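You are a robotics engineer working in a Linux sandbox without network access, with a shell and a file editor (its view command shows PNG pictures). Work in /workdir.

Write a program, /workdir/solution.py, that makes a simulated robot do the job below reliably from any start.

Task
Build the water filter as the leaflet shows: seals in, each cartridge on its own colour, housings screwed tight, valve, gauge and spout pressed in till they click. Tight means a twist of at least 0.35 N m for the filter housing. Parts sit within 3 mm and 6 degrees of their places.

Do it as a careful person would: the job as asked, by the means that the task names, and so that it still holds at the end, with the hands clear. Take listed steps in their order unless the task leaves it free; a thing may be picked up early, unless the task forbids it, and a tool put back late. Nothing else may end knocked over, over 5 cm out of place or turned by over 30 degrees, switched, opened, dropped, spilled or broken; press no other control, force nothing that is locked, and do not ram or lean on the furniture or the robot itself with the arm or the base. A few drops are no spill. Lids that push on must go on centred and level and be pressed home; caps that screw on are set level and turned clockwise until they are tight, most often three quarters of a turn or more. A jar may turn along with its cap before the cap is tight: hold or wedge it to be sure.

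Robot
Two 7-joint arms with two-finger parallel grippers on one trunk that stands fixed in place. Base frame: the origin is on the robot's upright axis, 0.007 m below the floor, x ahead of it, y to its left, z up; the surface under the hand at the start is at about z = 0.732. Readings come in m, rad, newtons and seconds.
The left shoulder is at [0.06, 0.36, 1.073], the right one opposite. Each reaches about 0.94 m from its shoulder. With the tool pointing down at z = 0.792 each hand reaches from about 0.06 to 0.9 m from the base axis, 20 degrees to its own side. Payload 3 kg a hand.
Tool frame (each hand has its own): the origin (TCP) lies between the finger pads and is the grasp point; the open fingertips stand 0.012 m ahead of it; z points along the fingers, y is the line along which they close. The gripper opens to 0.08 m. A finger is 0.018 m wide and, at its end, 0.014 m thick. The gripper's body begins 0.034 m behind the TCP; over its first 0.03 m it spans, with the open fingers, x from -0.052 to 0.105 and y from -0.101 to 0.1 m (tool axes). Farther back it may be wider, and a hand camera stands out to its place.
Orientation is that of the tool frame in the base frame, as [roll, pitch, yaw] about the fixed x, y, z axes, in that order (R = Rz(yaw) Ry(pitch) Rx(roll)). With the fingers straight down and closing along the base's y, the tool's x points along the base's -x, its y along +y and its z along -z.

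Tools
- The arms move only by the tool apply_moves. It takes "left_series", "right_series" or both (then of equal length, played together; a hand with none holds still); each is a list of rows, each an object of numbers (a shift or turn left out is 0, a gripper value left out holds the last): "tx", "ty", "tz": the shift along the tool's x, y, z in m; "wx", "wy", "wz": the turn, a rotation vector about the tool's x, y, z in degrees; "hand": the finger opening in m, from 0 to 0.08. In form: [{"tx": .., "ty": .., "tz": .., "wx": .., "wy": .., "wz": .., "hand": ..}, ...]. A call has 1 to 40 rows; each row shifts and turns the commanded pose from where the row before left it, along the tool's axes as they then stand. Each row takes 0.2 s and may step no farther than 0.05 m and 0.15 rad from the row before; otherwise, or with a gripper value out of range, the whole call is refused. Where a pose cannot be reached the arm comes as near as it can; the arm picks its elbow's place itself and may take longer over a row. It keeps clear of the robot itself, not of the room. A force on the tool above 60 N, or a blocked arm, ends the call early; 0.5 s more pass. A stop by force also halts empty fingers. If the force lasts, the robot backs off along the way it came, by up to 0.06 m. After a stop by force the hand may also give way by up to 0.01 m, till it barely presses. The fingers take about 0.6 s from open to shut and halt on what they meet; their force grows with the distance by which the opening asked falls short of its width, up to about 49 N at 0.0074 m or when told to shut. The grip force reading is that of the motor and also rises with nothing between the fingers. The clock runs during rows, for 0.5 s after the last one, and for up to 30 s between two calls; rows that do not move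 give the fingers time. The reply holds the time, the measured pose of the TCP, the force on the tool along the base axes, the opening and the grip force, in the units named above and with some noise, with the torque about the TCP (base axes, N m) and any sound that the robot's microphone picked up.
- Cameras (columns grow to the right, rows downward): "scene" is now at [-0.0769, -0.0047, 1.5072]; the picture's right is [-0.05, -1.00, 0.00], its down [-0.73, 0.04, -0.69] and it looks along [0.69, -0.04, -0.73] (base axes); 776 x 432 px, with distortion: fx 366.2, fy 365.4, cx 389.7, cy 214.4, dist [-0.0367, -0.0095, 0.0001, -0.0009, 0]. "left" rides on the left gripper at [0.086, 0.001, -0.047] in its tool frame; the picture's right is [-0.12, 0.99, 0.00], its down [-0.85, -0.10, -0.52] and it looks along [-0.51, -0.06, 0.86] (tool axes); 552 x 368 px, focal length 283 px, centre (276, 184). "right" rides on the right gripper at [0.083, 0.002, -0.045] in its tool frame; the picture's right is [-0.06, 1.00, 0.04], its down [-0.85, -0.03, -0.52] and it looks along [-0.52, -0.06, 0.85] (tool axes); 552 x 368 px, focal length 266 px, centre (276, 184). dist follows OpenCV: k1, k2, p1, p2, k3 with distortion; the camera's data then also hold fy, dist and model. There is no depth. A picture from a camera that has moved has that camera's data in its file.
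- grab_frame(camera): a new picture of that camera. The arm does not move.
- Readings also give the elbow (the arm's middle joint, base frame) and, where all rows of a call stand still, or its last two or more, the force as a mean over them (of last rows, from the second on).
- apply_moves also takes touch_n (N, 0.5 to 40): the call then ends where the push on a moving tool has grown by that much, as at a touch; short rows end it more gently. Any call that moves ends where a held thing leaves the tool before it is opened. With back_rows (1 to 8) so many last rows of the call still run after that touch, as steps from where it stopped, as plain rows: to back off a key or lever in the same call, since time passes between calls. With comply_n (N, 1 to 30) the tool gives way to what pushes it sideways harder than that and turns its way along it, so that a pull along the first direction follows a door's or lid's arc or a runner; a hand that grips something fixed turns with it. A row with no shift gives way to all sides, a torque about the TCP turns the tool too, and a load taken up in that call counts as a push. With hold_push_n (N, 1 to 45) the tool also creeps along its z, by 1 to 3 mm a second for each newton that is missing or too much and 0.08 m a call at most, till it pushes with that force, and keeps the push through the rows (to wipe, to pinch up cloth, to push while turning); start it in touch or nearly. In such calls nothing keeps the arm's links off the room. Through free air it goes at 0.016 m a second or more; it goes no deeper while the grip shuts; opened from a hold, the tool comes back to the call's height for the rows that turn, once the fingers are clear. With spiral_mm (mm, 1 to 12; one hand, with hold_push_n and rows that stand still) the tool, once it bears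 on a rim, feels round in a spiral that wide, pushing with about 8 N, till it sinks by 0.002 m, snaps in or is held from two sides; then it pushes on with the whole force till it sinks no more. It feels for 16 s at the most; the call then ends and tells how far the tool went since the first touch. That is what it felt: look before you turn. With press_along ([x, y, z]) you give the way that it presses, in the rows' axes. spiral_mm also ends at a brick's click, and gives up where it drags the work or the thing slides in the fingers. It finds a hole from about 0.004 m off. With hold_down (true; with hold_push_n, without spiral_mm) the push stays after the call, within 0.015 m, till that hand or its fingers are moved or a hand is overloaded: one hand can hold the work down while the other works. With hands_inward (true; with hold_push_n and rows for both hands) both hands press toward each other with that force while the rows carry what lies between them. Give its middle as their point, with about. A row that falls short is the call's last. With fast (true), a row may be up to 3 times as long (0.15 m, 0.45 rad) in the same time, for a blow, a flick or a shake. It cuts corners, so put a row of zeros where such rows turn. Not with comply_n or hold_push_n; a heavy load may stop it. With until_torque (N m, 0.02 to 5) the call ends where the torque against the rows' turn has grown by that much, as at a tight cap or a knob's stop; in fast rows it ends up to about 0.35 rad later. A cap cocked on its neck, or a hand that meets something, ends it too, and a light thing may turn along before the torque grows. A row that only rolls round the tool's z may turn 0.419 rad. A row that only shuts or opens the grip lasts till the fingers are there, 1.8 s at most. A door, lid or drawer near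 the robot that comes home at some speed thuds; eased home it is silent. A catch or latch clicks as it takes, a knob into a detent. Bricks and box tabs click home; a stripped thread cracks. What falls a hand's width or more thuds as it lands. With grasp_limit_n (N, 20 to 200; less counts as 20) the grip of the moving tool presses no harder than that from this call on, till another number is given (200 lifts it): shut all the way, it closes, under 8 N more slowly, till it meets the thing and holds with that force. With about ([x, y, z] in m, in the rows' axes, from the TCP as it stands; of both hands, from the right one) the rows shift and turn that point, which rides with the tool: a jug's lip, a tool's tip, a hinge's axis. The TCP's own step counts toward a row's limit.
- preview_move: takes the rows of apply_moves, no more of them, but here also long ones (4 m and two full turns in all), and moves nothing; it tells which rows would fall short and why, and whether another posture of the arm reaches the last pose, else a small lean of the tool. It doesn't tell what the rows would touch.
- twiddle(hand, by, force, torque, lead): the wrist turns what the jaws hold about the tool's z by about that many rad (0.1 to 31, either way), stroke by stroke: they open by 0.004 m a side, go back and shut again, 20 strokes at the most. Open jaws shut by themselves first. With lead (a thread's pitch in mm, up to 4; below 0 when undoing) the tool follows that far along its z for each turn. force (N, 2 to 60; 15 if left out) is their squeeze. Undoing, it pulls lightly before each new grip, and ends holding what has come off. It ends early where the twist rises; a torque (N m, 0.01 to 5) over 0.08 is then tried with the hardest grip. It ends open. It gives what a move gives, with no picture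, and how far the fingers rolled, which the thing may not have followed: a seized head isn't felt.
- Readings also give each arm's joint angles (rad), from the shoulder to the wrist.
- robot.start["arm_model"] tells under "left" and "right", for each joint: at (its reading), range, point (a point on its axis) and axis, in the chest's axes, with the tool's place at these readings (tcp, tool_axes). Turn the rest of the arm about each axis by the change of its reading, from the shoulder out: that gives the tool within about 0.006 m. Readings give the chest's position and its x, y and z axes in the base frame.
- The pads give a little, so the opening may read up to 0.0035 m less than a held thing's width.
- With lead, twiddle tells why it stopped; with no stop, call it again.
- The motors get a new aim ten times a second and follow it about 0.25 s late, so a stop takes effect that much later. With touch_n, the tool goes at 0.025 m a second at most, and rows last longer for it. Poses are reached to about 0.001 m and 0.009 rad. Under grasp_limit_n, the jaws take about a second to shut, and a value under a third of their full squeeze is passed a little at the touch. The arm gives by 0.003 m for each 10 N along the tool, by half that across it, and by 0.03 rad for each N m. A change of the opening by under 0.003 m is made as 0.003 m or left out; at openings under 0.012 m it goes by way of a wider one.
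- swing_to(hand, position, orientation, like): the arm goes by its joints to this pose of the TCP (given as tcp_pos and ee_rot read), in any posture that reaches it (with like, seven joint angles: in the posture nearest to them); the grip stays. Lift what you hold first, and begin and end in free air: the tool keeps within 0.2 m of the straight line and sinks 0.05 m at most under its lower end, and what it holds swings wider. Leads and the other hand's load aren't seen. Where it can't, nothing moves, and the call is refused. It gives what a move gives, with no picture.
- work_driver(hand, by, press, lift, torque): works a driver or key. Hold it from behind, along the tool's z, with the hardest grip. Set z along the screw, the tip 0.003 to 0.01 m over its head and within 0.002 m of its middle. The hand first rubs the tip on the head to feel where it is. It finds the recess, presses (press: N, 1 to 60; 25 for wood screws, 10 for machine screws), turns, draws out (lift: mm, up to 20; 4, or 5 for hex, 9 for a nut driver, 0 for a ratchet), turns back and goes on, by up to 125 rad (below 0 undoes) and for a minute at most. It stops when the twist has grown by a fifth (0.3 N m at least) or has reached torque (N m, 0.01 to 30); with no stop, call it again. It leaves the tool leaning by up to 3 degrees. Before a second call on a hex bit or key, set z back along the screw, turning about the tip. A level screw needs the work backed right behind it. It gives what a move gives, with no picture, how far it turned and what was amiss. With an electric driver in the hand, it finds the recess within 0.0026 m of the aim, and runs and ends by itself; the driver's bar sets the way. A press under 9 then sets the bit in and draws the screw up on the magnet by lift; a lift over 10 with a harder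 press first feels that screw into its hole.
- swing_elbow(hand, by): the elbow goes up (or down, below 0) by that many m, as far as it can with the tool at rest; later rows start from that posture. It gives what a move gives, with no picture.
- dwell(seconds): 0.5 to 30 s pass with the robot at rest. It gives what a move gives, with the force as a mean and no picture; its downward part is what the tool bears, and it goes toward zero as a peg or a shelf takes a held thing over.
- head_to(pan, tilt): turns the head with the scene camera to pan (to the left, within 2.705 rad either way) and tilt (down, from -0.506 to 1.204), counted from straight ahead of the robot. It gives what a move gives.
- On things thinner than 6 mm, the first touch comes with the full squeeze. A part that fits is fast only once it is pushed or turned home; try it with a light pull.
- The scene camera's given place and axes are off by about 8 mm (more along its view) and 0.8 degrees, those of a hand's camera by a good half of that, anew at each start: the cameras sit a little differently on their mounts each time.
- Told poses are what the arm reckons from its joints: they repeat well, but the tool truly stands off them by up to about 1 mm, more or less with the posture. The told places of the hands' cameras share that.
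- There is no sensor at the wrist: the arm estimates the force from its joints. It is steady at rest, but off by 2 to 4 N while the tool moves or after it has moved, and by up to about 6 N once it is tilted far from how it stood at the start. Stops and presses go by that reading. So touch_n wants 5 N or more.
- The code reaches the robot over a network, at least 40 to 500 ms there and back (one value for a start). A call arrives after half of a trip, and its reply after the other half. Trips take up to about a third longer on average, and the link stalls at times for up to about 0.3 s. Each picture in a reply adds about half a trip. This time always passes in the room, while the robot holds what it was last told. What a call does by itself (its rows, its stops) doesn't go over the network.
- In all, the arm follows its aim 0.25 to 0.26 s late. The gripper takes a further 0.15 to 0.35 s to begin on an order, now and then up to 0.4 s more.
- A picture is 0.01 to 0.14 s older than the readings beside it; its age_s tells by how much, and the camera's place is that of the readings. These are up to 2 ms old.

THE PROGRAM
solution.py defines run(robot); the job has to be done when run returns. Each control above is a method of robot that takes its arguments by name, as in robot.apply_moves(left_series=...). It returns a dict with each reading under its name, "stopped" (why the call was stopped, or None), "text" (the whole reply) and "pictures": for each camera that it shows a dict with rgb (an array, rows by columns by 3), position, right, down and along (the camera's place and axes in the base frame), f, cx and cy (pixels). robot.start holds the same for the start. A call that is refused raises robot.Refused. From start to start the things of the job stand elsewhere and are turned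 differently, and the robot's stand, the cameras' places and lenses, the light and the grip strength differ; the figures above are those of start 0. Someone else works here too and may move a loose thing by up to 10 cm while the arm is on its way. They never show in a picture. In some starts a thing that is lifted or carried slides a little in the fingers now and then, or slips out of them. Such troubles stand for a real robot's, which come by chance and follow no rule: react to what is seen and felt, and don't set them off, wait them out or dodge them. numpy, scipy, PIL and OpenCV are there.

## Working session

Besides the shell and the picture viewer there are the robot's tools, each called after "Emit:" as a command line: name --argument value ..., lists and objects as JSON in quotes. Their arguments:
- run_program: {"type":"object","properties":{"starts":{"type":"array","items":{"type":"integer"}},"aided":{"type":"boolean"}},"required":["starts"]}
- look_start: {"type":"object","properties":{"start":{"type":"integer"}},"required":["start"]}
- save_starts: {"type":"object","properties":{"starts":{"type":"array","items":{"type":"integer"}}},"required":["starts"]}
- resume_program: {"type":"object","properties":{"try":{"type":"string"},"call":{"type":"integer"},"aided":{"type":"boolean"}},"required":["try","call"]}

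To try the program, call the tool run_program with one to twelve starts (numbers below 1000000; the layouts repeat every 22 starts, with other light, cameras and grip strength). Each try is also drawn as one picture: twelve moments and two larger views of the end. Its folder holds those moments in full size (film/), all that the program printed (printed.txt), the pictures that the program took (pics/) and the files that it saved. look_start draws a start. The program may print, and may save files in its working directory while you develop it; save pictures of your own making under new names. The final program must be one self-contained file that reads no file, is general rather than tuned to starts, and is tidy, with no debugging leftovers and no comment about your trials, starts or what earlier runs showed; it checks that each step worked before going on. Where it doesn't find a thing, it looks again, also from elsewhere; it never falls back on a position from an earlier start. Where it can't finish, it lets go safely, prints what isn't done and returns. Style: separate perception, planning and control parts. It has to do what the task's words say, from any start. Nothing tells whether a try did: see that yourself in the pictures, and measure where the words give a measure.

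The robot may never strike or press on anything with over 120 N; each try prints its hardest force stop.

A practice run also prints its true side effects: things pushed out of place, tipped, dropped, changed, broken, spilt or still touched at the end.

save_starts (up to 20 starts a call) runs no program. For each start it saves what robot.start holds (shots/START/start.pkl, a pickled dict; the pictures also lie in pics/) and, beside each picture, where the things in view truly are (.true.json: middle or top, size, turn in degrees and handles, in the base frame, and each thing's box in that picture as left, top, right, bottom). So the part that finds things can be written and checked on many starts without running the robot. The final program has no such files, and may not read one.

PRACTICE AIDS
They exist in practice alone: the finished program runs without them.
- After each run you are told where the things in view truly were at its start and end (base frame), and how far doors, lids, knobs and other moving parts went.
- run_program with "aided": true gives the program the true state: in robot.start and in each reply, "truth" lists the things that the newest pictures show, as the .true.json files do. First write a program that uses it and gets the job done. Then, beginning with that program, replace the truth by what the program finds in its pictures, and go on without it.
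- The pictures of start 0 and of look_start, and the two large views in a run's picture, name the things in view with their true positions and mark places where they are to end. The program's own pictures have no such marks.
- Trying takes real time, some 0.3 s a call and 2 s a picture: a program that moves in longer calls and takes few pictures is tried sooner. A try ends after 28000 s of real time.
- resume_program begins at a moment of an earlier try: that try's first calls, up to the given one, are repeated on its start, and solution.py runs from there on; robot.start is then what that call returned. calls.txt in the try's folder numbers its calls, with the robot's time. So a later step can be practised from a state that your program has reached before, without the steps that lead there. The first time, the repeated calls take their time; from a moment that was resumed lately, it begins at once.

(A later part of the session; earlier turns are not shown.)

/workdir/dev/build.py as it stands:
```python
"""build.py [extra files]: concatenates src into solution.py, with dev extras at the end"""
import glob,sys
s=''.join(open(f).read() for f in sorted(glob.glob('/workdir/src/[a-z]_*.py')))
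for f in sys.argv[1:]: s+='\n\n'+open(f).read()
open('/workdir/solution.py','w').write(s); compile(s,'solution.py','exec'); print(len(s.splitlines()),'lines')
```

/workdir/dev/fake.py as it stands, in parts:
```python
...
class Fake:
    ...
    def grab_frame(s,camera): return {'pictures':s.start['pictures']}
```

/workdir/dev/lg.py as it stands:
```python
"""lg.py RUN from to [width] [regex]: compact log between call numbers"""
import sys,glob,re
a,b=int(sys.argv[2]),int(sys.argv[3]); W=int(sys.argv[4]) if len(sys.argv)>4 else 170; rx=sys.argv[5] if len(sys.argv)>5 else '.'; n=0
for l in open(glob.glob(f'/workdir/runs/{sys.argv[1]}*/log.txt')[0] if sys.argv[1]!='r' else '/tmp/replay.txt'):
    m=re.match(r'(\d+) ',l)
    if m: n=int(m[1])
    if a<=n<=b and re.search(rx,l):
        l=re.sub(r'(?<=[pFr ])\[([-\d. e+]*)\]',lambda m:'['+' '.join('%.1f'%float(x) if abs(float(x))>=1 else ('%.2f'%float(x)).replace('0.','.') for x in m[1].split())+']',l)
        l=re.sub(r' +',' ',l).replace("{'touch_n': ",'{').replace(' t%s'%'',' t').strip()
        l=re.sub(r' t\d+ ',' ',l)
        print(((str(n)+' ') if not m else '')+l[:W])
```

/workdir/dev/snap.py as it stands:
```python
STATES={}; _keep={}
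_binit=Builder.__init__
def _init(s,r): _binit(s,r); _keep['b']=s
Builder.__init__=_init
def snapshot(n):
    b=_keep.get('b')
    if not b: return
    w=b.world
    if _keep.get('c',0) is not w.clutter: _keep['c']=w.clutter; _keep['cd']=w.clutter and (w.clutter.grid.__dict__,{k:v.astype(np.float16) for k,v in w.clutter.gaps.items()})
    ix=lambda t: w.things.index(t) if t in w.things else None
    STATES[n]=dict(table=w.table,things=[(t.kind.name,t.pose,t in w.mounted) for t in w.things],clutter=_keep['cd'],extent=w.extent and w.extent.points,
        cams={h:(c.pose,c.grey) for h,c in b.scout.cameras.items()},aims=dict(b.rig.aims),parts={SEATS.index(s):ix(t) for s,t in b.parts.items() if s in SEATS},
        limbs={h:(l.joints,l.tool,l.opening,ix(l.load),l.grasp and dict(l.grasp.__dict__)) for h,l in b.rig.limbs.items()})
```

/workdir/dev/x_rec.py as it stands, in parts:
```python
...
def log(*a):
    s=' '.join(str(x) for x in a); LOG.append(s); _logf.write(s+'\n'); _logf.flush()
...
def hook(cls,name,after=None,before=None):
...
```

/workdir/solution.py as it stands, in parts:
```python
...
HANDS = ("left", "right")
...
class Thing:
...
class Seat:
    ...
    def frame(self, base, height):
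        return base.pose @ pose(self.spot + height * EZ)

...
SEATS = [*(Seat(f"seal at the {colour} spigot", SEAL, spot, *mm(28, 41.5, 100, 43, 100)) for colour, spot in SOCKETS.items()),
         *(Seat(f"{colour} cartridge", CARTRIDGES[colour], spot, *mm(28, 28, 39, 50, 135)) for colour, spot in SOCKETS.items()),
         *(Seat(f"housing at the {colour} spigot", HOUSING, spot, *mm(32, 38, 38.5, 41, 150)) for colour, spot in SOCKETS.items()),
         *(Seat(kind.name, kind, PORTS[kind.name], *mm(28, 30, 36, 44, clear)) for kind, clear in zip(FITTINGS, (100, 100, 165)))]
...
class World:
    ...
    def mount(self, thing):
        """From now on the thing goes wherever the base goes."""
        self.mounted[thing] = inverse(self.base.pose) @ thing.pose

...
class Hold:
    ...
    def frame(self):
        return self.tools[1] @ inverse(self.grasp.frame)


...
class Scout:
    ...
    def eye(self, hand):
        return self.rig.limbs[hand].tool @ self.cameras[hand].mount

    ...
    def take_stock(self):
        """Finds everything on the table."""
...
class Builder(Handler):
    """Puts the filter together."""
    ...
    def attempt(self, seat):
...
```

```bash
cd /workdir && python dev/lg.py 065_start252 306 326 215 'slid|rows|PRINT|pick|grip|heard'; echo; python dev/lg.py 065_start226 405 428 215 'slid|rows|PRINT|pick|grip|heard'; echo; python dev/lg.py 065_start226 470 483 150 'slid|rows|PRINT|pick|grip|heard'
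```

```text
306 pick ['right tilt 78 w58 cost 1.7', None]
307 r grip 80 p[615.9 16.7 969.5] F[-.40 .50 .10] T[-0.27 -0.15 -0.11] w80.1
310 r rows5 {8.0} p[767.9 -183.6 749.1] F[-.40 1.4 -.10] T[0.03 0. 0.05] w80.1
311 r grip 0 p[768.0 -183.8 749.2] F[-.20 1.7 -.20] T[0.03 0.01 0.04] w55.7
312 r rows5 p[767.4 -184.3 818.3] F[-.20 .00 -2.8] T[0.18 0.18 0.01] w55.7
319 load slid [-2.8 -.11 3.1] r[.69 4.1 2.5] in base [-76.4 29.2 147.5] r[5.3 4.1 -164.9] sup [.34 .19 .64 .40] d [.19 .23] TE [-4.8 -3.0 3.4] yaw 88.0 tilt 1 | base 2 1.01 -0.55] yaw -12.0 tilt 0
320 r rows4 {12.0} p[499.1 52.5 965.9] F[-1.1 1.0 .40] T[-0.08 -0.01 -0.06] w55.7 ["stopped in row 2 (right hand): F changed by as much as was asked; the commanded pose now lies on the row's line, as far along as th
321 r rows2 {12.0} p[499.9 52.4 966.1] F[-.50 1.2 -1.5] T[-0.07 -0.21 -0.06] w55.7 ["stopped in row 1 (right hand): F changed by as much as was asked; the commanded pose now lies on the row's line, as far along as t
321 PRINT housing at the white spigot: the housing met something on its way down
322 r rows2 p[498.7 52.1 990.2] F[-1.3 .30 -3.8] T[-0.02 -0.1 -0.11] w55.7

406 pick ['right tilt 78 w58 cost 1.2', None]
407 r grip 80 p[746.5 -199.8 896.4] F[.30 .20 2.0] T[-0.21 0.12 -0.23] w79.9
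411 r rows5 {8.0} p[531.1 -542.9 749.5] F[-1.3 .20 1.1] T[ 0.02 -0.08 0.02] w79.9
412 r grip 0 p[531.1 -542.9 749.4] F[-1.2 .00 .50] T[ 0.01 -0.09 -0.03] w56.5
413 r rows5 p[531.6 -542.8 819.0] F[-.80 -.30 -.60] T[ 0.02 -0.02 0.02] w56.5
420 load slid [2.7 -.85 -.55] r[-.31 -1.7 1.3] in base [84.9 19.3 147.8] r[-1.7 -2.3 -150.0] sup [.33 .25 .64 .00] d [.20 .08] TE [.64 -1.8 3.0] yaw -172.0 tilt 3 | base 5 -0.06 0.45] yaw -108.0 tilt 0
421 r rows4 {12.0} p[618.4 -197.9 965.9] F[.70 -.60 2.2] T[-0.07 0.21 -0.09] w55.8 ["stopped in row 2 (right hand): F changed by as much as was asked; the commanded pose now lies on the row's line, as far along as t
422 r rows2 {12.0} p[618.6 -198.1 966.0] F[.40 -.30 1.9] T[-0.12 0.21 -0.11] w55.8 ["stopped in row 1 (right hand): F changed by as much as was asked; the commanded pose now lies on the row's line, as far along as t
422 PRINT housing at the orange spigot: the housing met something on its way down
423 r rows2 p[617.5 -198.7 989.7] F[.00 -.40 .90] T[-0.15 0.14 -0.24] w55.8
426 r rows2 {12.0} p[494.0 -480.9 848.1] F[1.3 -1.2 .90] T[-0.13 0.09 -0.19] w55.8
427 r rows5 {8.0} p[493.9 -480.7 839.3] F[2.2 -1.6 .80] T[-0.09 0.07 -0.14] w55.8
428 r grip 74 p[494.0 -480.7 839.5] F[2.5 -1.8 1.7] T[-0.1 0.09 -0.15] w73.8

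474 pick ['right tilt 0 w58 cost 0.1', None]
475 r grip 80 p[598.0 -353.5 908.9] F[.20 -.30 -.10] T[0.19 0.08 0.06] w79.9
478 r rows5 {8.0} p[501.4 -480.6 836.5] F[.90 .00 .10] T[ 0.02 0.21 -0.02] w79.9
479 r grip 0 p[501.3 -481.8 836.7] F[1.1 .30 .30] T[ 0. 0.21 -0.04] w56.2
480 r rows5 p[500.7 -481.7 906.4] F[.40 .60 -1.5] T[ 0.05 0.12 -0.04] w56.2
481 r swing p[596.3 -355.8 1010.3] F[-.80 -.40 -.10] T[ 0.13 -0.01 -0.05] w47.5 ['heard: thud'] q[-0.17 -0.01 0.18 2.28 -0.01 0.76 -3.09]
482 PRINT housing at the orange spigot: the housing slipped out of the fingers
483 r rows2 p[589.5 -357.1 1069.1] F[-.60 .70 -.80] T[-0.04 0.08 -0.11] w0.0
```

```bash
cd /workdir && python dev/lg.py 065_start226 780 990 170 'slid|PRINT|pick|grip|heard|refresh spout'
```

```text
787 pick ['right tilt 0 w9 cost 1.9', None]
788 r grip 27 p[687.2 -580.6 910.3] F[-1.0 -.70 1.3] T[-0.25 0.14 -0.14] w25.6
791 refresh spout moved [.34 -.29 .00] 0.1deg sup 0.34 like 0.56 TE [-1.2 .77 -.20] yaw -94.0 tilt 3
793 r grip 0 p[746.7 -417.9 851.7] F[-.50 -.60 .50] T[-0.01 0.02 0.12] w9.0
794 PRINT spout: the spout slipped out of the fingers
844 pick ['right tilt 30 w9 cost 2.8', None]
845 r grip 27 p[629.1 -462.4 940.6] F[-.90 .30 -.70] T[-0.03 -0.16 -0.04] w27.0
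848 refresh spout moved [-.48 -.88 -.00] 0.0deg sup 0.45 like 0.62 TE [-.59 1.3 -.20] yaw -95.0 tilt 2
850 r grip 0 p[746.3 -418.2 852.0] F[-1.5 .10 -.80] T[ 0.04 -0.21 0.26] w9.0
855 r swing p[543.7 -479.8 994.6] F[-1.0 .10 .40] T[ 0. -0.1 0.01] w0.0 ['heard: thud', 'stopped (right hand): the held thing left the tool; the commanded pose is now the
855 PRINT spout: the spout slipped out of the fingers
907 pick ['right tilt 100 w9 cost 6.7', None]
908 r grip 27 p[505.1 -460.2 831.5] F[-1.7 -1.0 -1.1] T[ 0.12 -0.15 0.29] w27.0
910 refresh spout moved [-.10 .34 .00] 2.3deg sup 0.58 like 0.54 TE [-2.0 -.56 .83] yaw -136.0 tilt 93
913 r grip 0 p[524.8 -658.3 733.2] F[-.70 .80 4.5] T[-0.01 -0.09 0.16] w9.7
914 PRINT spout: the spout slipped out of the fingers
963 pick ['right tilt 100 w9 cost 6.7', None]
964 r grip 27 p[511.1 -455.5 831.8] F[-1.1 -.50 -1.3] T[ 0.18 -0.04 0.26] w27.0
966 refresh spout moved [1.1 1.4 .00] 0.4deg sup 0.51 like 0.46 TE [-3.5 -2.0 .83] yaw -139.0 tilt 93
968 r grip 0 p[530.5 -654.1 732.6] F[.40 -.40 4.2] T[ 0.07 -0.15 0.18] w9.4
981 load slid [1.2 .24 .34] r[-2.5 .40 -4.6] in base [126.7 -42.5 163.7] r[.14 -5.1 .68] sup [.26 .18 .41 .56 .57 .00] d [.29 .31 .13] TE [-.29 -.34 3.0] yaw -109.0 tilt 3 | 
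986 load slid [-.58 -.29 .14] r[-.19 -2.4 -1.4] in base [120.7 -41.4 48.4] r[.84 -1.6 -2.5] sup [.10 .14 .31 .61 .69 .00] d [.39 .37 .13] TE [.36 3.0 2.7] yaw -110.0 tilt 2 |
```

```bash
cd /workdir && cat > dev/x_resume.py <<'EOF'
def _add(s,*a,**k):
    w=s.world
    if not hasattr(s,'fixed'): s.fixed=[Thing(seat.kind,np.eye(4)) for seat in SEATS[:8]]
    for t,seat in zip(s.fixed,SEATS):
        t.pose=seat.frame(w.base,seat.home); w.mount(t)
        if t not in w.things: w.things.append(t)
hook(Scout,'find_missing',None,_add)
def _build(s):
    s.scout.take_stock(); s.done=list(SEATS[:8]); s.parts=dict(zip(SEATS,s.scout.fixed))
    for seat in SEATS[8:]:
        s.attempt(seat); s.done.append(seat)
Builder.build=_build
hook(Search,'in_block',lambda s,b,r: log('   in_block %.2f'%r[0]))
EOF
python dev/build.py dev/x_rec.py dev/x_resume.py && python -c "import runpy; runpy.run_path('solution.py')" && awk '$4=="apply_moves"{l=$0} END{print l}' runs/063_start252/calls.txt
```

```text
3057 lines
464 1020.0 s apply_moves
```

Emit:
resume_program --try "063_start252" --call 467 --aided true

```text
start 252: the program ran to its end; ended at 1027 s after 0 calls; force stops 0; side effects: none; picture: runs/066_start252/film.png
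truly, at the start (base frame, m): filter base middle [0.588, 0.013, 0.742], turned -14.0 degrees; red seal middle [0.77, 0.212, 0.733], turned -155.0 degrees; white sediment cartridge middle [0.536, 0.223, 0.767], turned 165.0 degrees; red seal middle [0.773, 0.124, 0.733], turned -152.0 degrees; black carbon cartridge middle [0.858, -0.145, 0.767], turned 41.0 degrees; red seal middle [0.786, 0.039, 0.733], turned -11.0 degrees; orange mineral cartridge middle [0.7, 0.267, 0.767], turned 149.0 degrees; filter housing middle [0.776, -0.13, 0.746], turned -9.0 degrees; filter housing middle [0.949, -0.208, 0.746], turned -105.0 degrees; filter housing middle [0.697, 0.156, 0.781], turned 175.0 degrees; inlet valve middle [0.715, -0.232, 0.725], turned 165.0 degrees; pressure gauge middle [0.639, -0.155, 0.73], turned 174.0 degrees; swan neck spout middle [0.834, -0.305, 0.8], turned -74.0 degrees; cardamom cup middle [0.619, 0.354, 0.734], turned 11.0 degrees; fittings block middle [0.758, -0.295, 0.728], turned -74.0 degrees; dried ginger cup middle [0.54, 0.469, 0.734], turned 172.0 degrees
truly, at the end (base frame, m): filter base middle [0.584, 0.014, 0.742], turned -11.0 degrees; red seal middle [0.673, 0.02, 0.747], turned -118.0 degrees; white sediment cartridge middle [0.503, 0.051, 0.795], turned 155.0 degrees; red seal middle [0.589, 0.035, 0.747], turned -104.0 degrees; black carbon cartridge middle [0.589, 0.036, 0.795], turned -174.0 degrees; orange mineral cartridge middle [0.672, 0.019, 0.795], turned 128.0 degrees; filter housing middle [0.588, 0.036, 0.813], turned -164.0 degrees; filter housing middle [0.958, -0.262, 0.746], turned 98.0 degrees; filter housing middle [0.504, 0.051, 0.813], turned 159.0 degrees; inlet valve middle [0.715, -0.232,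 0.725], turned 165.0 degrees; pressure gauge middle [0.639, -0.155, 0.73], turned 174.0 degrees; swan neck spout middle [0.834, -0.305, 0.8], turned -74.0 degrees
0 Traceback (most recent call last):
  File "solution.py", line 3039, in run
    try: _run(REC)
         ~~~~^^^^^
  File "solution.py", line 2975, in run
    builder = Builder(robot)
  File "<string>", line 3, in _init
  File "solution.py", line 2678, in __init__
    super().__init__(robot)
    ~~~~~~~~~~~~~~~~^^^^^^^
  File "solution.py", line 2598, in __init__
    self.scout = Scout(self.rig, self.tactician, self.mover)
                 ~~~~~^^^^^^^^^^^^^^^^^^^^^^^^^^^^^^^^^^^^^^
  File "solution.py", line 2269, in __init__
    self.cameras = {hand: Camera(inverse(limb.tool) @ camera_pose(rig.robot.start["pictures"][hand]))
                                                                  ~~~~~~~~~~~~~~~~~~~~~~~~~~~^^^^^^
KeyError: 'left'

0 real 0 cpu 0 mem 88
```

```bash
cd /workdir && cat >> dev/x_resume.py <<'EOF'
_run2=run
def run(robot):
    P={h:robot.grab_frame(camera=h)['pictures'][h] for h in HANDS}; r=robot.dwell(seconds=.5)
    robot.start.update(r); robot.start['pictures']=P
    _run2(robot)
EOF
python dev/build.py dev/x_rec.py dev/x_resume.py && python -c "import runpy; runpy.run_path('solution.py')"
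```

```text
3062 lines
```

Emit:
resume_program --try "063_start252" --call 467 --aided true

```text
start 252: the program ran to its end; ended at 1951 s after 413 calls; force stops 0; side effects: none; picture: runs/067_start252/film.png
truly, at the start (base frame, m): filter base middle [0.588, 0.013, 0.742], turned -14.0 degrees; red seal middle [0.77, 0.212, 0.733], turned -155.0 degrees; white sediment cartridge middle [0.536, 0.223, 0.767], turned 165.0 degrees; red seal middle [0.773, 0.124, 0.733], turned -152.0 degrees; black carbon cartridge middle [0.858, -0.145, 0.767], turned 41.0 degrees; red seal middle [0.786, 0.039, 0.733], turned -11.0 degrees; orange mineral cartridge middle [0.7, 0.267, 0.767], turned 149.0 degrees; filter housing middle [0.776, -0.13, 0.746], turned -9.0 degrees; filter housing middle [0.949, -0.208, 0.746], turned -105.0 degrees; filter housing middle [0.697, 0.156, 0.781], turned 175.0 degrees; inlet valve middle [0.715, -0.232, 0.725], turned 165.0 degrees; pressure gauge middle [0.639, -0.155, 0.73], turned 174.0 degrees; swan neck spout middle [0.834, -0.305, 0.8], turned -74.0 degrees; cardamom cup middle [0.619, 0.354, 0.734], turned 11.0 degrees; fittings block middle [0.758, -0.295, 0.728], turned -74.0 degrees; dried ginger cup middle [0.54, 0.469, 0.734], turned 172.0 degrees
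truly, at the end (base frame, m): filter base middle [0.584, 0.022, 0.742], turned -15.0 degrees; red seal middle [0.673, 0.022, 0.747], turned -123.0 degrees; white sediment cartridge middle [0.506, 0.066, 0.795], turned 151.0 degrees; black carbon cartridge middle [0.589, 0.044, 0.795], turned -178.0 degrees; orange mineral cartridge middle [0.672, 0.021, 0.795], turned 124.0 degrees; filter housing middle [0.59, 0.043, 0.813], turned -168.0 degrees; filter housing middle [0.673, 0.021, 0.813], turned -32.0 degrees; filter housing middle [0.506, 0.065, 0.813], turned 155.0 degrees; inlet valve middle [0.454, 0.011, 0.772], turned -15.0 degrees; pressure gauge middle [0.531, -0.009, 0.767], turned -15.0 degrees; swan neck spout middle [0.71, -0.058, 0.823], turned -17.0 degrees
65 housing at the orange spigot: no housing can be taken as it lies
410 The water filter is built.
410 real 1126 cpu 217 mem 507
```

```bash
cd /workdir && python dev/lg.py 067_start252 50 410 150 'in_block|found spout|relocate|PRINT|pick|heard|refresh spout' | head -40; python dev/lg.py 067_start252 61 65 120
```

```text
51 refresh spout moved [-1.8 2.4 .00] 0.2deg sup 0.35 like 0.38 TE [2.7 -.79 -.60] yaw -74.0 tilt 3
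65 PRINT housing at the orange spigot: no housing can be taken as it lies
102 found spout 0.19 [644.4 192.9 728.3]
102 found spout 0.02 [683.0 -279.2 799.4]
102 in_block 0.02
108 relocate housing moved [3.0 1.1 .00] 0.4deg TE [-1.9 .10 -.40] yaw 98.0 tilt 90
108 pick ['right tilt 54 w58 cost 1.0', None]
182 relocate valve moved [.25 1.1 .00] 0.8deg TE [-.32 .52 -1.7] yaw 165.0 tilt 90
182 pick ['right tilt 78 w33 cost 0.9', 'right tilt 78 w33 cost 10.2']
202 relocate valve moved [-1.4 -1.3 .00] 0.4deg TE [-1.2 .00 -2.2] yaw -68.0 tilt 90
202 pick ['right tilt 66 w33 cost 5.5', None]
263 r rows1 p[453.9 9.8 782.3] F[1.7 -.40 12.9] T[0.13 0.4 0. ] w32.2 ['heard: snap']
277 relocate gauge moved [.64 1.7 .00] 2.5deg TE [-.87 .19 -.85] yaw 174.0 tilt 66
277 pick ['right tilt 30 w34 cost 0.6', None]
331 r rows1 p[530.8 -10.1 782.8] F[-.50 .30 7.3] T[0.04 0.75 0.07] w33.3 ['heard: snap']
345 found spout 0.16 [645.2 192.8 728.3]
345 in_block 0.00
345 found spout 0.31 [644.7 192.8 724.6]
345 relocate spout moved [.36 -.12 -3.7] 0.6deg TE [1.0 .16 .42] yaw 72.0 tilt 92
345 pick ['right tilt 73 w9 cost 4.9', None]
352 refresh spout moved [1.0 -.98 .00] 1.7deg sup 0.62 like 0.50 TE [-.06 1.2 .42] yaw 72.0 tilt 92
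385 refresh spout moved [-1.4 -.25 -.01] 2.5deg sup 0.50 like 0.51 [114.3 -43.1 29.8] r[.10 -.31 -9.2] TE [1.1 .27 -1.7] yaw -24.0 tilt 0
398 r rows1 p[683.5 -49.8 873.4] F[-1.1 -.90 21.1] T[-0.06 0.09 0.21] w9.0 ['heard: snap']
406 refresh spout moved [.53 -.10 .00] 0.7deg sup 0.33 like 0.53 [114.8 -43.9 28.3] r[-.05 .58 -2.3] TE [-.86 -.46 -.71] yaw -17.0 tilt 0
410 PRINT The water filter is built.
410 PRINT real 1126 cpu 217 mem 507
61 r rows2 {12.0} p[580.7 188.8 739.3] F[-2.6 2.5 -1.4] T[-0.36 -0.25 0.2 ] w8.1
62 r rows5 {8.0} p[580.9 189.3 735.3] F[-1.9 2.4 -.90] T[-0.24 -0.23 0.12] w8.1 ["stopped in row 5 (right hand): F chang
63 r rows3 {8.0} p[580.8 189.2 735.2] F[-2.2 1.8 .10] T[-0.13 -0.14 0.08] w8.1 ["stopped in row 3 (right hand): F change
64 r grip 25 p[580.7 189.3 735.2] F[-2.2 2.1 -.50] T[-0.19 -0.24 0.07] w24.9
65 r rows2 p[565.7 207.2 789.6] F[-1.0 .70 -1.1] T[-0.02 0. 0.07] w24.9
65 PRINT housing at the orange spigot: no housing can be taken as it lies
```

```bash
cd /workdir && python dev/build.py && python dev/lint.py | tail -1 && python -c "import runpy; runpy.run_path('solution.py')" && cp solution.py data/solution_068.py && grep -nE "open\(|pickle|truth|/workdir|TODO|exec\(" solution.py; head -30 solution.py
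```

```text
2982 lines
[]
"""Builds the water filter: seals, cartridges, housings, then valve, gauge and spout.

The file has five parts: geometry, models, perception, planning and control.
Lengths are in metres and angles in radians. A pose is a 4 x 4 matrix; most helpers also take stacks of them.
"""
import copy
import heapq
import itertools
import warnings
from dataclasses import dataclass, field, replace
from functools import cache, cached_property, partial

import cv2
import numpy as np
from scipy import ndimage
from scipy.spatial import Delaunay
from scipy.spatial.transform import Rotation

# ======================================================================================
# Geometry
# ======================================================================================

EX, EY, EZ = np.eye(3)
MM = 0.001
DEG = np.pi / 180
HANDS = ("left", "right")


def mm(*values):
    return np.array(values, float) * MM
```

Emit:
run_program --starts '[241,242,243,244,245,246,247,248]'

```text
start 241: the program ran to its end; ended at 1374 s after 653 calls; force stops 0; side effects: none; picture: runs/068_start241/film.png
truly, at the start (base frame, m): filter base middle [0.429, 0.058, 0.75], turned 79.0 degrees; red seal middle [0.747, 0.113, 0.741], turned 165.0 degrees; white sediment cartridge middle [0.659, 0.273, 0.775], turned 3.0 degrees; red seal middle [0.748, 0.031, 0.741], turned 17.0 degrees; black carbon cartridge middle [0.536, 0.274, 0.775], turned -173.0 degrees; red seal middle [0.74, -0.055, 0.741], turned -167.0 degrees; orange mineral cartridge middle [0.756, 0.233, 0.775], turned 49.0 degrees; filter housing middle [0.603, 0.144, 0.753], turned -155.0 degrees; filter housing middle [0.391, -0.2, 0.753], turned -55.0 degrees; filter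 housing middle [0.59, 0.025, 0.753], turned 41.0 degrees; inlet valve middle [0.503, -0.331, 0.732], turned -64.0 degrees; pressure gauge middle [0.548, -0.171, 0.737], turned -173.0 degrees; swan neck spout middle [0.774, -0.233, 0.807], turned -112.0 degrees; cardamom cup middle [0.555, 0.348, 0.742], turned 55.0 degrees; fittings block middle [0.72, -0.178, 0.736], turned -112.0 degrees; mustard seed cup middle [0.519, 0.434, 0.742], turned -68.0 degrees
truly, at the end (base frame, m): filter base middle [0.423, 0.059, 0.75], turned 78.0 degrees; white sediment cartridge middle [0.384, -0.021, 0.803], turned -34.0 degrees; red seal middle [0.401, 0.064, 0.755], turned -113.0 degrees; black carbon cartridge middle [0.402, 0.063, 0.803], turned 161.0 degrees; red seal middle [0.419, 0.148, 0.755], turned 36.0 degrees; orange mineral cartridge middle [0.42, 0.148, 0.803], turned -112.0 degrees; filter housing middle [0.384, -0.02, 0.821], turned -129.0 degrees; filter housing middle [0.402, 0.064, 0.821], turned -57.0 degrees; filter housing middle [0.419, 0.148, 0.821], turned 135.0 degrees; inlet valve middle [0.441, -0.07, 0.779], turned 78.0 degrees; pressure gauge middle [0.457, 0.008, 0.775], turned 78.0 degrees; swan neck spout middle [0.496, 0.19, 0.831], turned 78.0 degrees
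housing at the orange spigot: the housing is not where it was
The water filter is built.

start 242: the program ran to its end; ended at 1285 s after 685 calls; force stops 0; side effects: none; picture: runs/068_start242/film.png
truly, at the start (base frame, m): filter base middle [0.551, 0.109, 0.757], turned 156.0 degrees; red seal middle [0.815, 0.125, 0.748], turned 16.0 degrees; white sediment cartridge middle [0.809, 0.287, 0.782], turned -25.0 degrees; red seal middle [0.828, 0.041, 0.748], turned -172.0 degrees; black carbon cartridge middle [0.565, 0.253, 0.782], turned -127.0 degrees; red seal middle [0.839, -0.046, 0.748], turned 169.0 degrees; orange mineral cartridge middle [0.701, 0.247, 0.782], turned 111.0 degrees; filter housing middle [0.576, -0.221, 0.761], turned -19.0 degrees; filter housing middle [0.695, -0.127, 0.761], turned 43.0 degrees; filter housing middle [0.781, -0.416, 0.761], turned 54.0 degrees; inlet valve middle [0.678, -0.309, 0.74], turned -130.0 degrees; pressure gauge middle [0.496, -0.075, 0.745], turned 140.0 degrees; swan neck spout middle [0.788, -0.295, 0.815], turned -107.0 degrees; cardamom cup middle [0.647, 0.375, 0.749], turned 15.0 degrees; fittings block middle [0.729, -0.245, 0.743], turned -107.0 degrees; chilli cup middle [0.771, 0.37, 0.749], turned -45.0 degrees
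truly, at the end (base frame, m): filter base middle [0.549, 0.106, 0.757], turned 154.0 degrees; white sediment cartridge middle [0.617, 0.049, 0.81], turned -55.0 degrees; black carbon cartridge middle [0.539, 0.087, 0.81], turned -152.0 degrees; orange mineral cartridge middle [0.462, 0.124, 0.81], turned 11.0 degrees; filter housing middle [0.462, 0.124, 0.828], turned 103.0 degrees; filter housing middle [0.617, 0.049, 0.828], turned -152.0 degrees; filter housing middle [0.539, 0.087, 0.828], turned 175.0 degrees; inlet valve middle [0.678, 0.093, 0.787], turned 155.0 degrees; pressure gauge middle [0.607, 0.128, 0.782], turned 155.0 degrees; swan neck spout middle [0.439, 0.207, 0.838], turned 156.0 degrees
The water filter is built.

start 243: the program ran to its end; ended at 1203 s after 673 calls; force stops 0; side effects: none; picture: runs/068_start243/film.png
truly, at the start (base frame, m): filter base middle [0.54, 0.081, 0.742], turned 6.0 degrees; red seal middle [0.793, 0.174, 0.733], turned -174.0 degrees; white sediment cartridge middle [0.666, 0.291, 0.767], turned 157.0 degrees; red seal middle [0.78, 0.096, 0.733], turned 172.0 degrees; black carbon cartridge middle [0.724, 0.341, 0.767], turned -125.0 degrees; red seal middle [0.77, 0.002, 0.733], turned 179.0 degrees; orange mineral cartridge middle [0.735, -0.067, 0.767], turned 159.0 degrees; filter housing middle [0.479, -0.106, 0.745], turned 98.0 degrees; filter housing middle [0.44, -0.195, 0.745], turned 81.0 degrees; filter housing middle [0.433, 0.264, 0.781], turned -160.0 degrees; inlet valve middle [0.605, -0.246, 0.724], turned 105.0 degrees; pressure gauge middle [0.845, -0.183, 0.729], turned 101.0 degrees; swan neck spout middle [0.744, -0.263, 0.799], turned -109.0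 degrees; fittings block middle [0.687, -0.211, 0.728], turned -109.0 degrees; cardamom cup middle [0.594, 0.433, 0.734], turned -30.0 degrees; seal rest middle [0.779, 0.092, 0.724], turned -98.0 degrees
truly, at the end (base frame, m): filter base middle [0.537, 0.077, 0.742], turned 7.0 degrees; red seal middle [0.62, 0.11, 0.747], turned 80.0 degrees; white sediment cartridge middle [0.449, 0.09, 0.795], turned 99.0 degrees; black carbon cartridge middle [0.535, 0.099, 0.795], turned -154.0 degrees; orange mineral cartridge middle [0.62, 0.109, 0.795], turned 171.0 degrees; filter housing middle [0.449, 0.089, 0.813], turned 180.0 degrees; filter housing middle [0.534, 0.099, 0.813], turned -150.0 degrees; filter housing middle [0.62, 0.109, 0.813], turned 170.0 degrees; inlet valve middle [0.42, 0.019, 0.771], turned 6.0 degrees; pressure gauge middle [0.499, 0.028, 0.767], turned 8.0 degrees; swan neck spout middle [0.684, 0.05, 0.823], turned 6.0 degrees
The water filter is built.

start 244: the program ran to its end; ended at 1543 s after 733 calls; force stops 0; side effects: none; picture: runs/068_start244/film.png
truly, at the start (base frame, m): filter base middle [0.569, 0.208, 0.759], turned -119.0 degrees; red seal middle [0.791, 0.283, 0.75], turned 154.0 degrees; white sediment cartridge middle [0.55, 0.43, 0.784], turned -177.0 degrees; red seal middle [0.766, 0.195, 0.75], turned -4.0 degrees; black carbon cartridge middle [0.724, 0.386, 0.784], turned -147.0 degrees; red seal middle [0.747, 0.113, 0.75], turned -21.0 degrees; orange mineral cartridge middle [0.809, 0.368, 0.784], turned -50.0 degrees; filter housing middle [0.48, 0.008, 0.762], turned -79.0 degrees; filter housing middle [0.544, -0.178, 0.762], turned 3.0 degrees; filter housing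 middle [0.758, -0.184, 0.762], turned 58.0 degrees; inlet valve middle [0.748, -0.065, 0.744], turned 73.0 degrees; pressure gauge middle [0.745, 0.008, 0.751], turned -128.0 degrees; swan neck spout middle [0.825, -0.148, 0.817], turned -97.0 degrees; fittings block middle [0.759, -0.109, 0.745], turned -97.0 degrees; seal rest middle [0.769, 0.199, 0.741], turned -103.0 degrees; cardamom cup middle [0.636, 0.513, 0.751], turned 12.0 degrees
truly, at the end (base frame, m): filter base middle [0.568, 0.201, 0.759], turned -122.0 degrees; white sediment cartridge middle [0.632, 0.264, 0.812], turned 168.0 degrees; black carbon cartridge middle [0.587, 0.19, 0.812], turned -167.0 degrees; orange mineral cartridge middle [0.541, 0.116, 0.812], turned -77.0 degrees; filter housing middle [0.587, 0.19, 0.83], turned -150.0 degrees; filter housing middle [0.632, 0.263, 0.83], turned -53.0 degrees; filter housing middle [0.542, 0.117, 0.83], turned -149.0 degrees; inlet valve middle [0.595, 0.329, 0.789], turned -121.0 degrees; pressure gauge middle [0.553, 0.261, 0.784], turned -122.0 degrees; swan neck spout middle [0.456, 0.103, 0.84], turned -122.0 degrees
The water filter is built.

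start 245: the program ran to its end; ended at 1487 s after 744 calls; force stops 0; side effects: none; picture: runs/068_start245/film.png
truly, at the start (base frame, m): filter base middle [0.525, -0.204, 0.757], turned 174.0 degrees; red seal middle [0.806, -0.085, 0.748], turned -17.0 degrees; white sediment cartridge middle [0.71, 0.026, 0.782], turned -141.0 degrees; red seal middle [0.78, -0.167, 0.748], turned -17.0 degrees; black carbon cartridge middle [0.85, -0.011, 0.782], turned 67.0 degrees; red seal middle [0.755, -0.249, 0.748], turned -17.0 degrees; orange mineral cartridge middle [0.607, -0.323, 0.782], turned -133.0 degrees; filter housing middle [0.64, -0.001, 0.796], turned 147.0 degrees; filter housing middle [0.797, -0.525, 0.76], turned -29.0 degrees; filter housing middle [0.725, -0.386, 0.76], turned -130.0 degrees; inlet valve middle [0.612, -0.56, 0.74], turned -93.0 degrees; pressure gauge middle [0.458, -0.363, 0.745], turned -2.0 degrees; swan neck spout middle [0.694, -0.532, 0.815], turned -113.0 degrees; fittings block middle [0.641, -0.477, 0.743], turned -113.0 degrees; dried ginger cup middle [0.609, 0.294, 0.749], turned 131.0 degrees; mustard seed cup middle [0.715, 0.298, 0.749], turned -118.0 degrees
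truly, at the end (base frame, m): filter base middle [0.522, -0.205, 0.757], turned 174.0 degrees; red seal middle [0.606, -0.235, 0.762], turned -168.0 degrees; white sediment cartridge middle [0.605, -0.236, 0.81], turned -118.0 degrees; red seal middle [0.434, -0.218, 0.762], turned 109.0 degrees; black carbon cartridge middle [0.519, -0.227, 0.81], turned -144.0 degrees; red seal middle [0.519, -0.227, 0.762], turned 66.0 degrees; orange mineral cartridge middle [0.433, -0.218, 0.81], turned -54.0 degrees; filter housing middle [0.434, -0.218, 0.828], turned 115.0 degrees; filter housing middle [0.519, -0.227, 0.828], turned -88.0 degrees; filter housing middle [0.605, -0.236, 0.828], turned -138.0 degrees; inlet valve middle [0.648, -0.175, 0.786], turned 174.0 degrees; pressure gauge middle [0.569, -0.166, 0.782], turned 175.0 degrees; swan neck spout middle [0.385, -0.146, 0.838], turned 174.0 degrees
The water filter is built.

start 246: the program ran to its end; ended at 1455 s after 698 calls; force stops 0; side effects: none; picture: runs/068_start246/film.png
truly, at the start (base frame, m): filter base middle [0.664, -0.159, 0.756], turned -89.0 degrees; red seal middle [0.827, -0.073, 0.747], turned -168.0 degrees; white sediment cartridge middle [0.817, 0.044, 0.781], turned 112.0 degrees; red seal middle [0.815, -0.159, 0.747], turned -1.0 degrees; black carbon cartridge middle [0.721, 0.055, 0.781], turned 33.0 degrees; red seal middle [0.811, -0.243, 0.747], turned 10.0 degrees; orange mineral cartridge middle [0.542, -0.037, 0.781], turned 24.0 degrees; filter housing middle [0.463, -0.413, 0.76], turned -4.0 degrees; filter housing middle [0.762, -0.369, 0.76], turned -107.0 degrees; filter housing middle [0.571, -0.337, 0.76], turned 44.0 degrees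; inlet valve middle [0.686, -0.449, 0.739], turned -95.0 degrees; pressure gauge middle [0.519, -0.527, 0.744], turned -32.0 degrees; swan neck spout middle [0.778, -0.575, 0.814], turned -103.0 degrees; cardamom cup middle [0.699, 0.193, 0.748], turned 38.0 degrees; chilli cup middle [0.812, 0.127, 0.748], turned -12.0 degrees; mustard seed cup middle [0.747, 0.257, 0.748], turned -107.0 degrees
truly, at the end (base frame, m): filter base middle [0.678, -0.148, 0.756], turned -95.0 degrees; red seal middle [0.708, -0.064, 0.761], turned -66.0 degrees; white sediment cartridge middle [0.706, -0.064, 0.809], turned -1.0 degrees; black carbon cartridge middle [0.7, -0.15, 0.809], turned 14.0 degrees; red seal middle [0.7, -0.15, 0.761], turned 98.0 degrees; orange mineral cartridge middle [0.693, -0.235, 0.809], turned -21.0 degrees; filter housing middle [0.707, -0.064, 0.827], turned 24.0 degrees; filter housing middle [0.7, -0.15, 0.827], turned 139.0 degrees; filter housing middle [0.693, -0.235, 0.827], turned -147.0 degrees; inlet valve middle [0.644, -0.022, 0.786], turned -95.0 degrees; pressure gauge middle [0.638, -0.101, 0.781], turned -94.0 degrees; swan neck spout middle [0.622, -0.286, 0.837], turned -96.0 degrees
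The water filter is built.

start 247: the program ran to its end; ended at 1512 s after 691 calls; force stops 0; side effects: none; picture: runs/068_start247/film.png
truly, at the start (base frame, m): filter base middle [0.561, 0.062, 0.756], turned -170.0 degrees; red seal middle [0.737, 0.138, 0.747], turned 30.0 degrees; white sediment cartridge middle [0.78, 0.203, 0.781], turned -83.0 degrees; red seal middle [0.779, 0.065, 0.747], turned -174.0 degrees; black carbon cartridge middle [0.59, 0.218, 0.781], turned 123.0 degrees; red seal middle [0.807, -0.013, 0.747], turned -158.0 degrees; orange mineral cartridge middle [0.712, 0.23, 0.781], turned -135.0 degrees; filter housing middle [0.492, -0.086, 0.76], turned 124.0 degrees; filter housing middle [0.627, -0.221, 0.76], turned 88.0 degrees; filter housing middle [0.841, -0.17, 0.76], turned -164.0 degrees; inlet valve middle [0.767, -0.406, 0.739], turned 27.0 degrees; pressure gauge middle [0.676, -0.111, 0.744], turned 132.0 degrees; swan neck spout middle [0.838, -0.324, 0.814], turned -81.0 degrees; cardamom cup middle [0.546, 0.311, 0.748], turned -23.0 degrees; chilli cup middle [0.687, 0.339, 0.748], turned -29.0 degrees; mustard seed cup middle [0.573, 0.419, 0.748], turned -103.0 degrees
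truly, at the end (base frame, m): filter base middle [0.559, 0.063, 0.756], turned -171.0 degrees; white sediment cartridge middle [0.648, 0.054, 0.809], turned -110.0 degrees; black carbon cartridge middle [0.562, 0.041, 0.809], turned 107.0 degrees; orange mineral cartridge middle [0.477, 0.028, 0.809], turned -166.0 degrees; filter housing middle [0.563, 0.042, 0.827], turned 167.0 degrees; filter housing middle [0.478, 0.028, 0.827], turned 18.0 degrees; filter housing middle [0.648, 0.055, 0.827], turned -134.0 degrees; inlet valve middle [0.673, 0.126, 0.786], turned -172.0 degrees; pressure gauge middle [0.595, 0.113, 0.781], turned -171.0 degrees; swan neck spout middle [0.411, 0.085, 0.837], turned -171.0 degrees
The water filter is built.

start 248: the program ran to its end; ended at 1537 s after 671 calls; force stops 0; side effects: none; picture: runs/068_start248/film.png
truly, at the start (base frame, m): filter base middle [0.626, -0.111, 0.743], turned -108.0 degrees; red seal middle [0.776, -0.044, 0.734], turned -35.0 degrees; white sediment cartridge middle [0.697, 0.056, 0.768], turned 111.0 degrees; red seal middle [0.747, -0.122, 0.734], turned -28.0 degrees; black carbon cartridge middle [0.44, 0.007, 0.768], turned -37.0 degrees; red seal middle [0.716, -0.204, 0.734], turned 145.0 degrees; orange mineral cartridge middle [0.554, 0.138, 0.768], turned -153.0 degrees; filter housing middle [0.393, -0.31, 0.746], turned -90.0 degrees; filter housing middle [0.455, -0.171, 0.746], turned 5.0 degrees; filter housing middle [0.583, -0.555, 0.746], turned -104.0 degrees; inlet valve middle [0.661, -0.319, 0.726], turned -97.0 degrees; pressure gauge middle [0.562, -0.318, 0.731], turned -73.0 degrees; swan neck spout middle [0.745, -0.441, 0.801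], turned -94.0 degrees; cardamom cup middle [0.673, 0.175, 0.735], turned -42.0 degrees; fittings block middle [0.677, -0.406, 0.729], turned -94.0 degrees; chilli cup middle [0.789, 0.17, 0.735], turned -82.0 degrees
truly, at the end (base frame, m): filter base middle [0.62, -0.109, 0.743], turned -109.0 degrees; red seal middle [0.614, -0.199, 0.748], turned 56.0 degrees; white sediment cartridge middle [0.669, -0.036, 0.796], turned 113.0 degrees; red seal middle [0.642, -0.117, 0.748], turned 41.0 degrees; black carbon cartridge middle [0.641, -0.116, 0.796], turned -66.0 degrees; orange mineral cartridge middle [0.613, -0.198, 0.796], turned 176.0 degrees; filter housing middle [0.641, -0.117, 0.814], turned 58.0 degrees; filter housing middle [0.669, -0.035, 0.814], turned -55.0 degrees; filter housing middle [0.613, -0.198, 0.814], turned -180.0 degrees; inlet valve middle [0.618, 0.021, 0.772], turned -110.0 degrees; pressure gauge middle [0.592, -0.054, 0.768], turned -109.0 degrees; swan neck spout middle [0.532, -0.23, 0.824], turned -108.0 degrees
The water filter is built.
```

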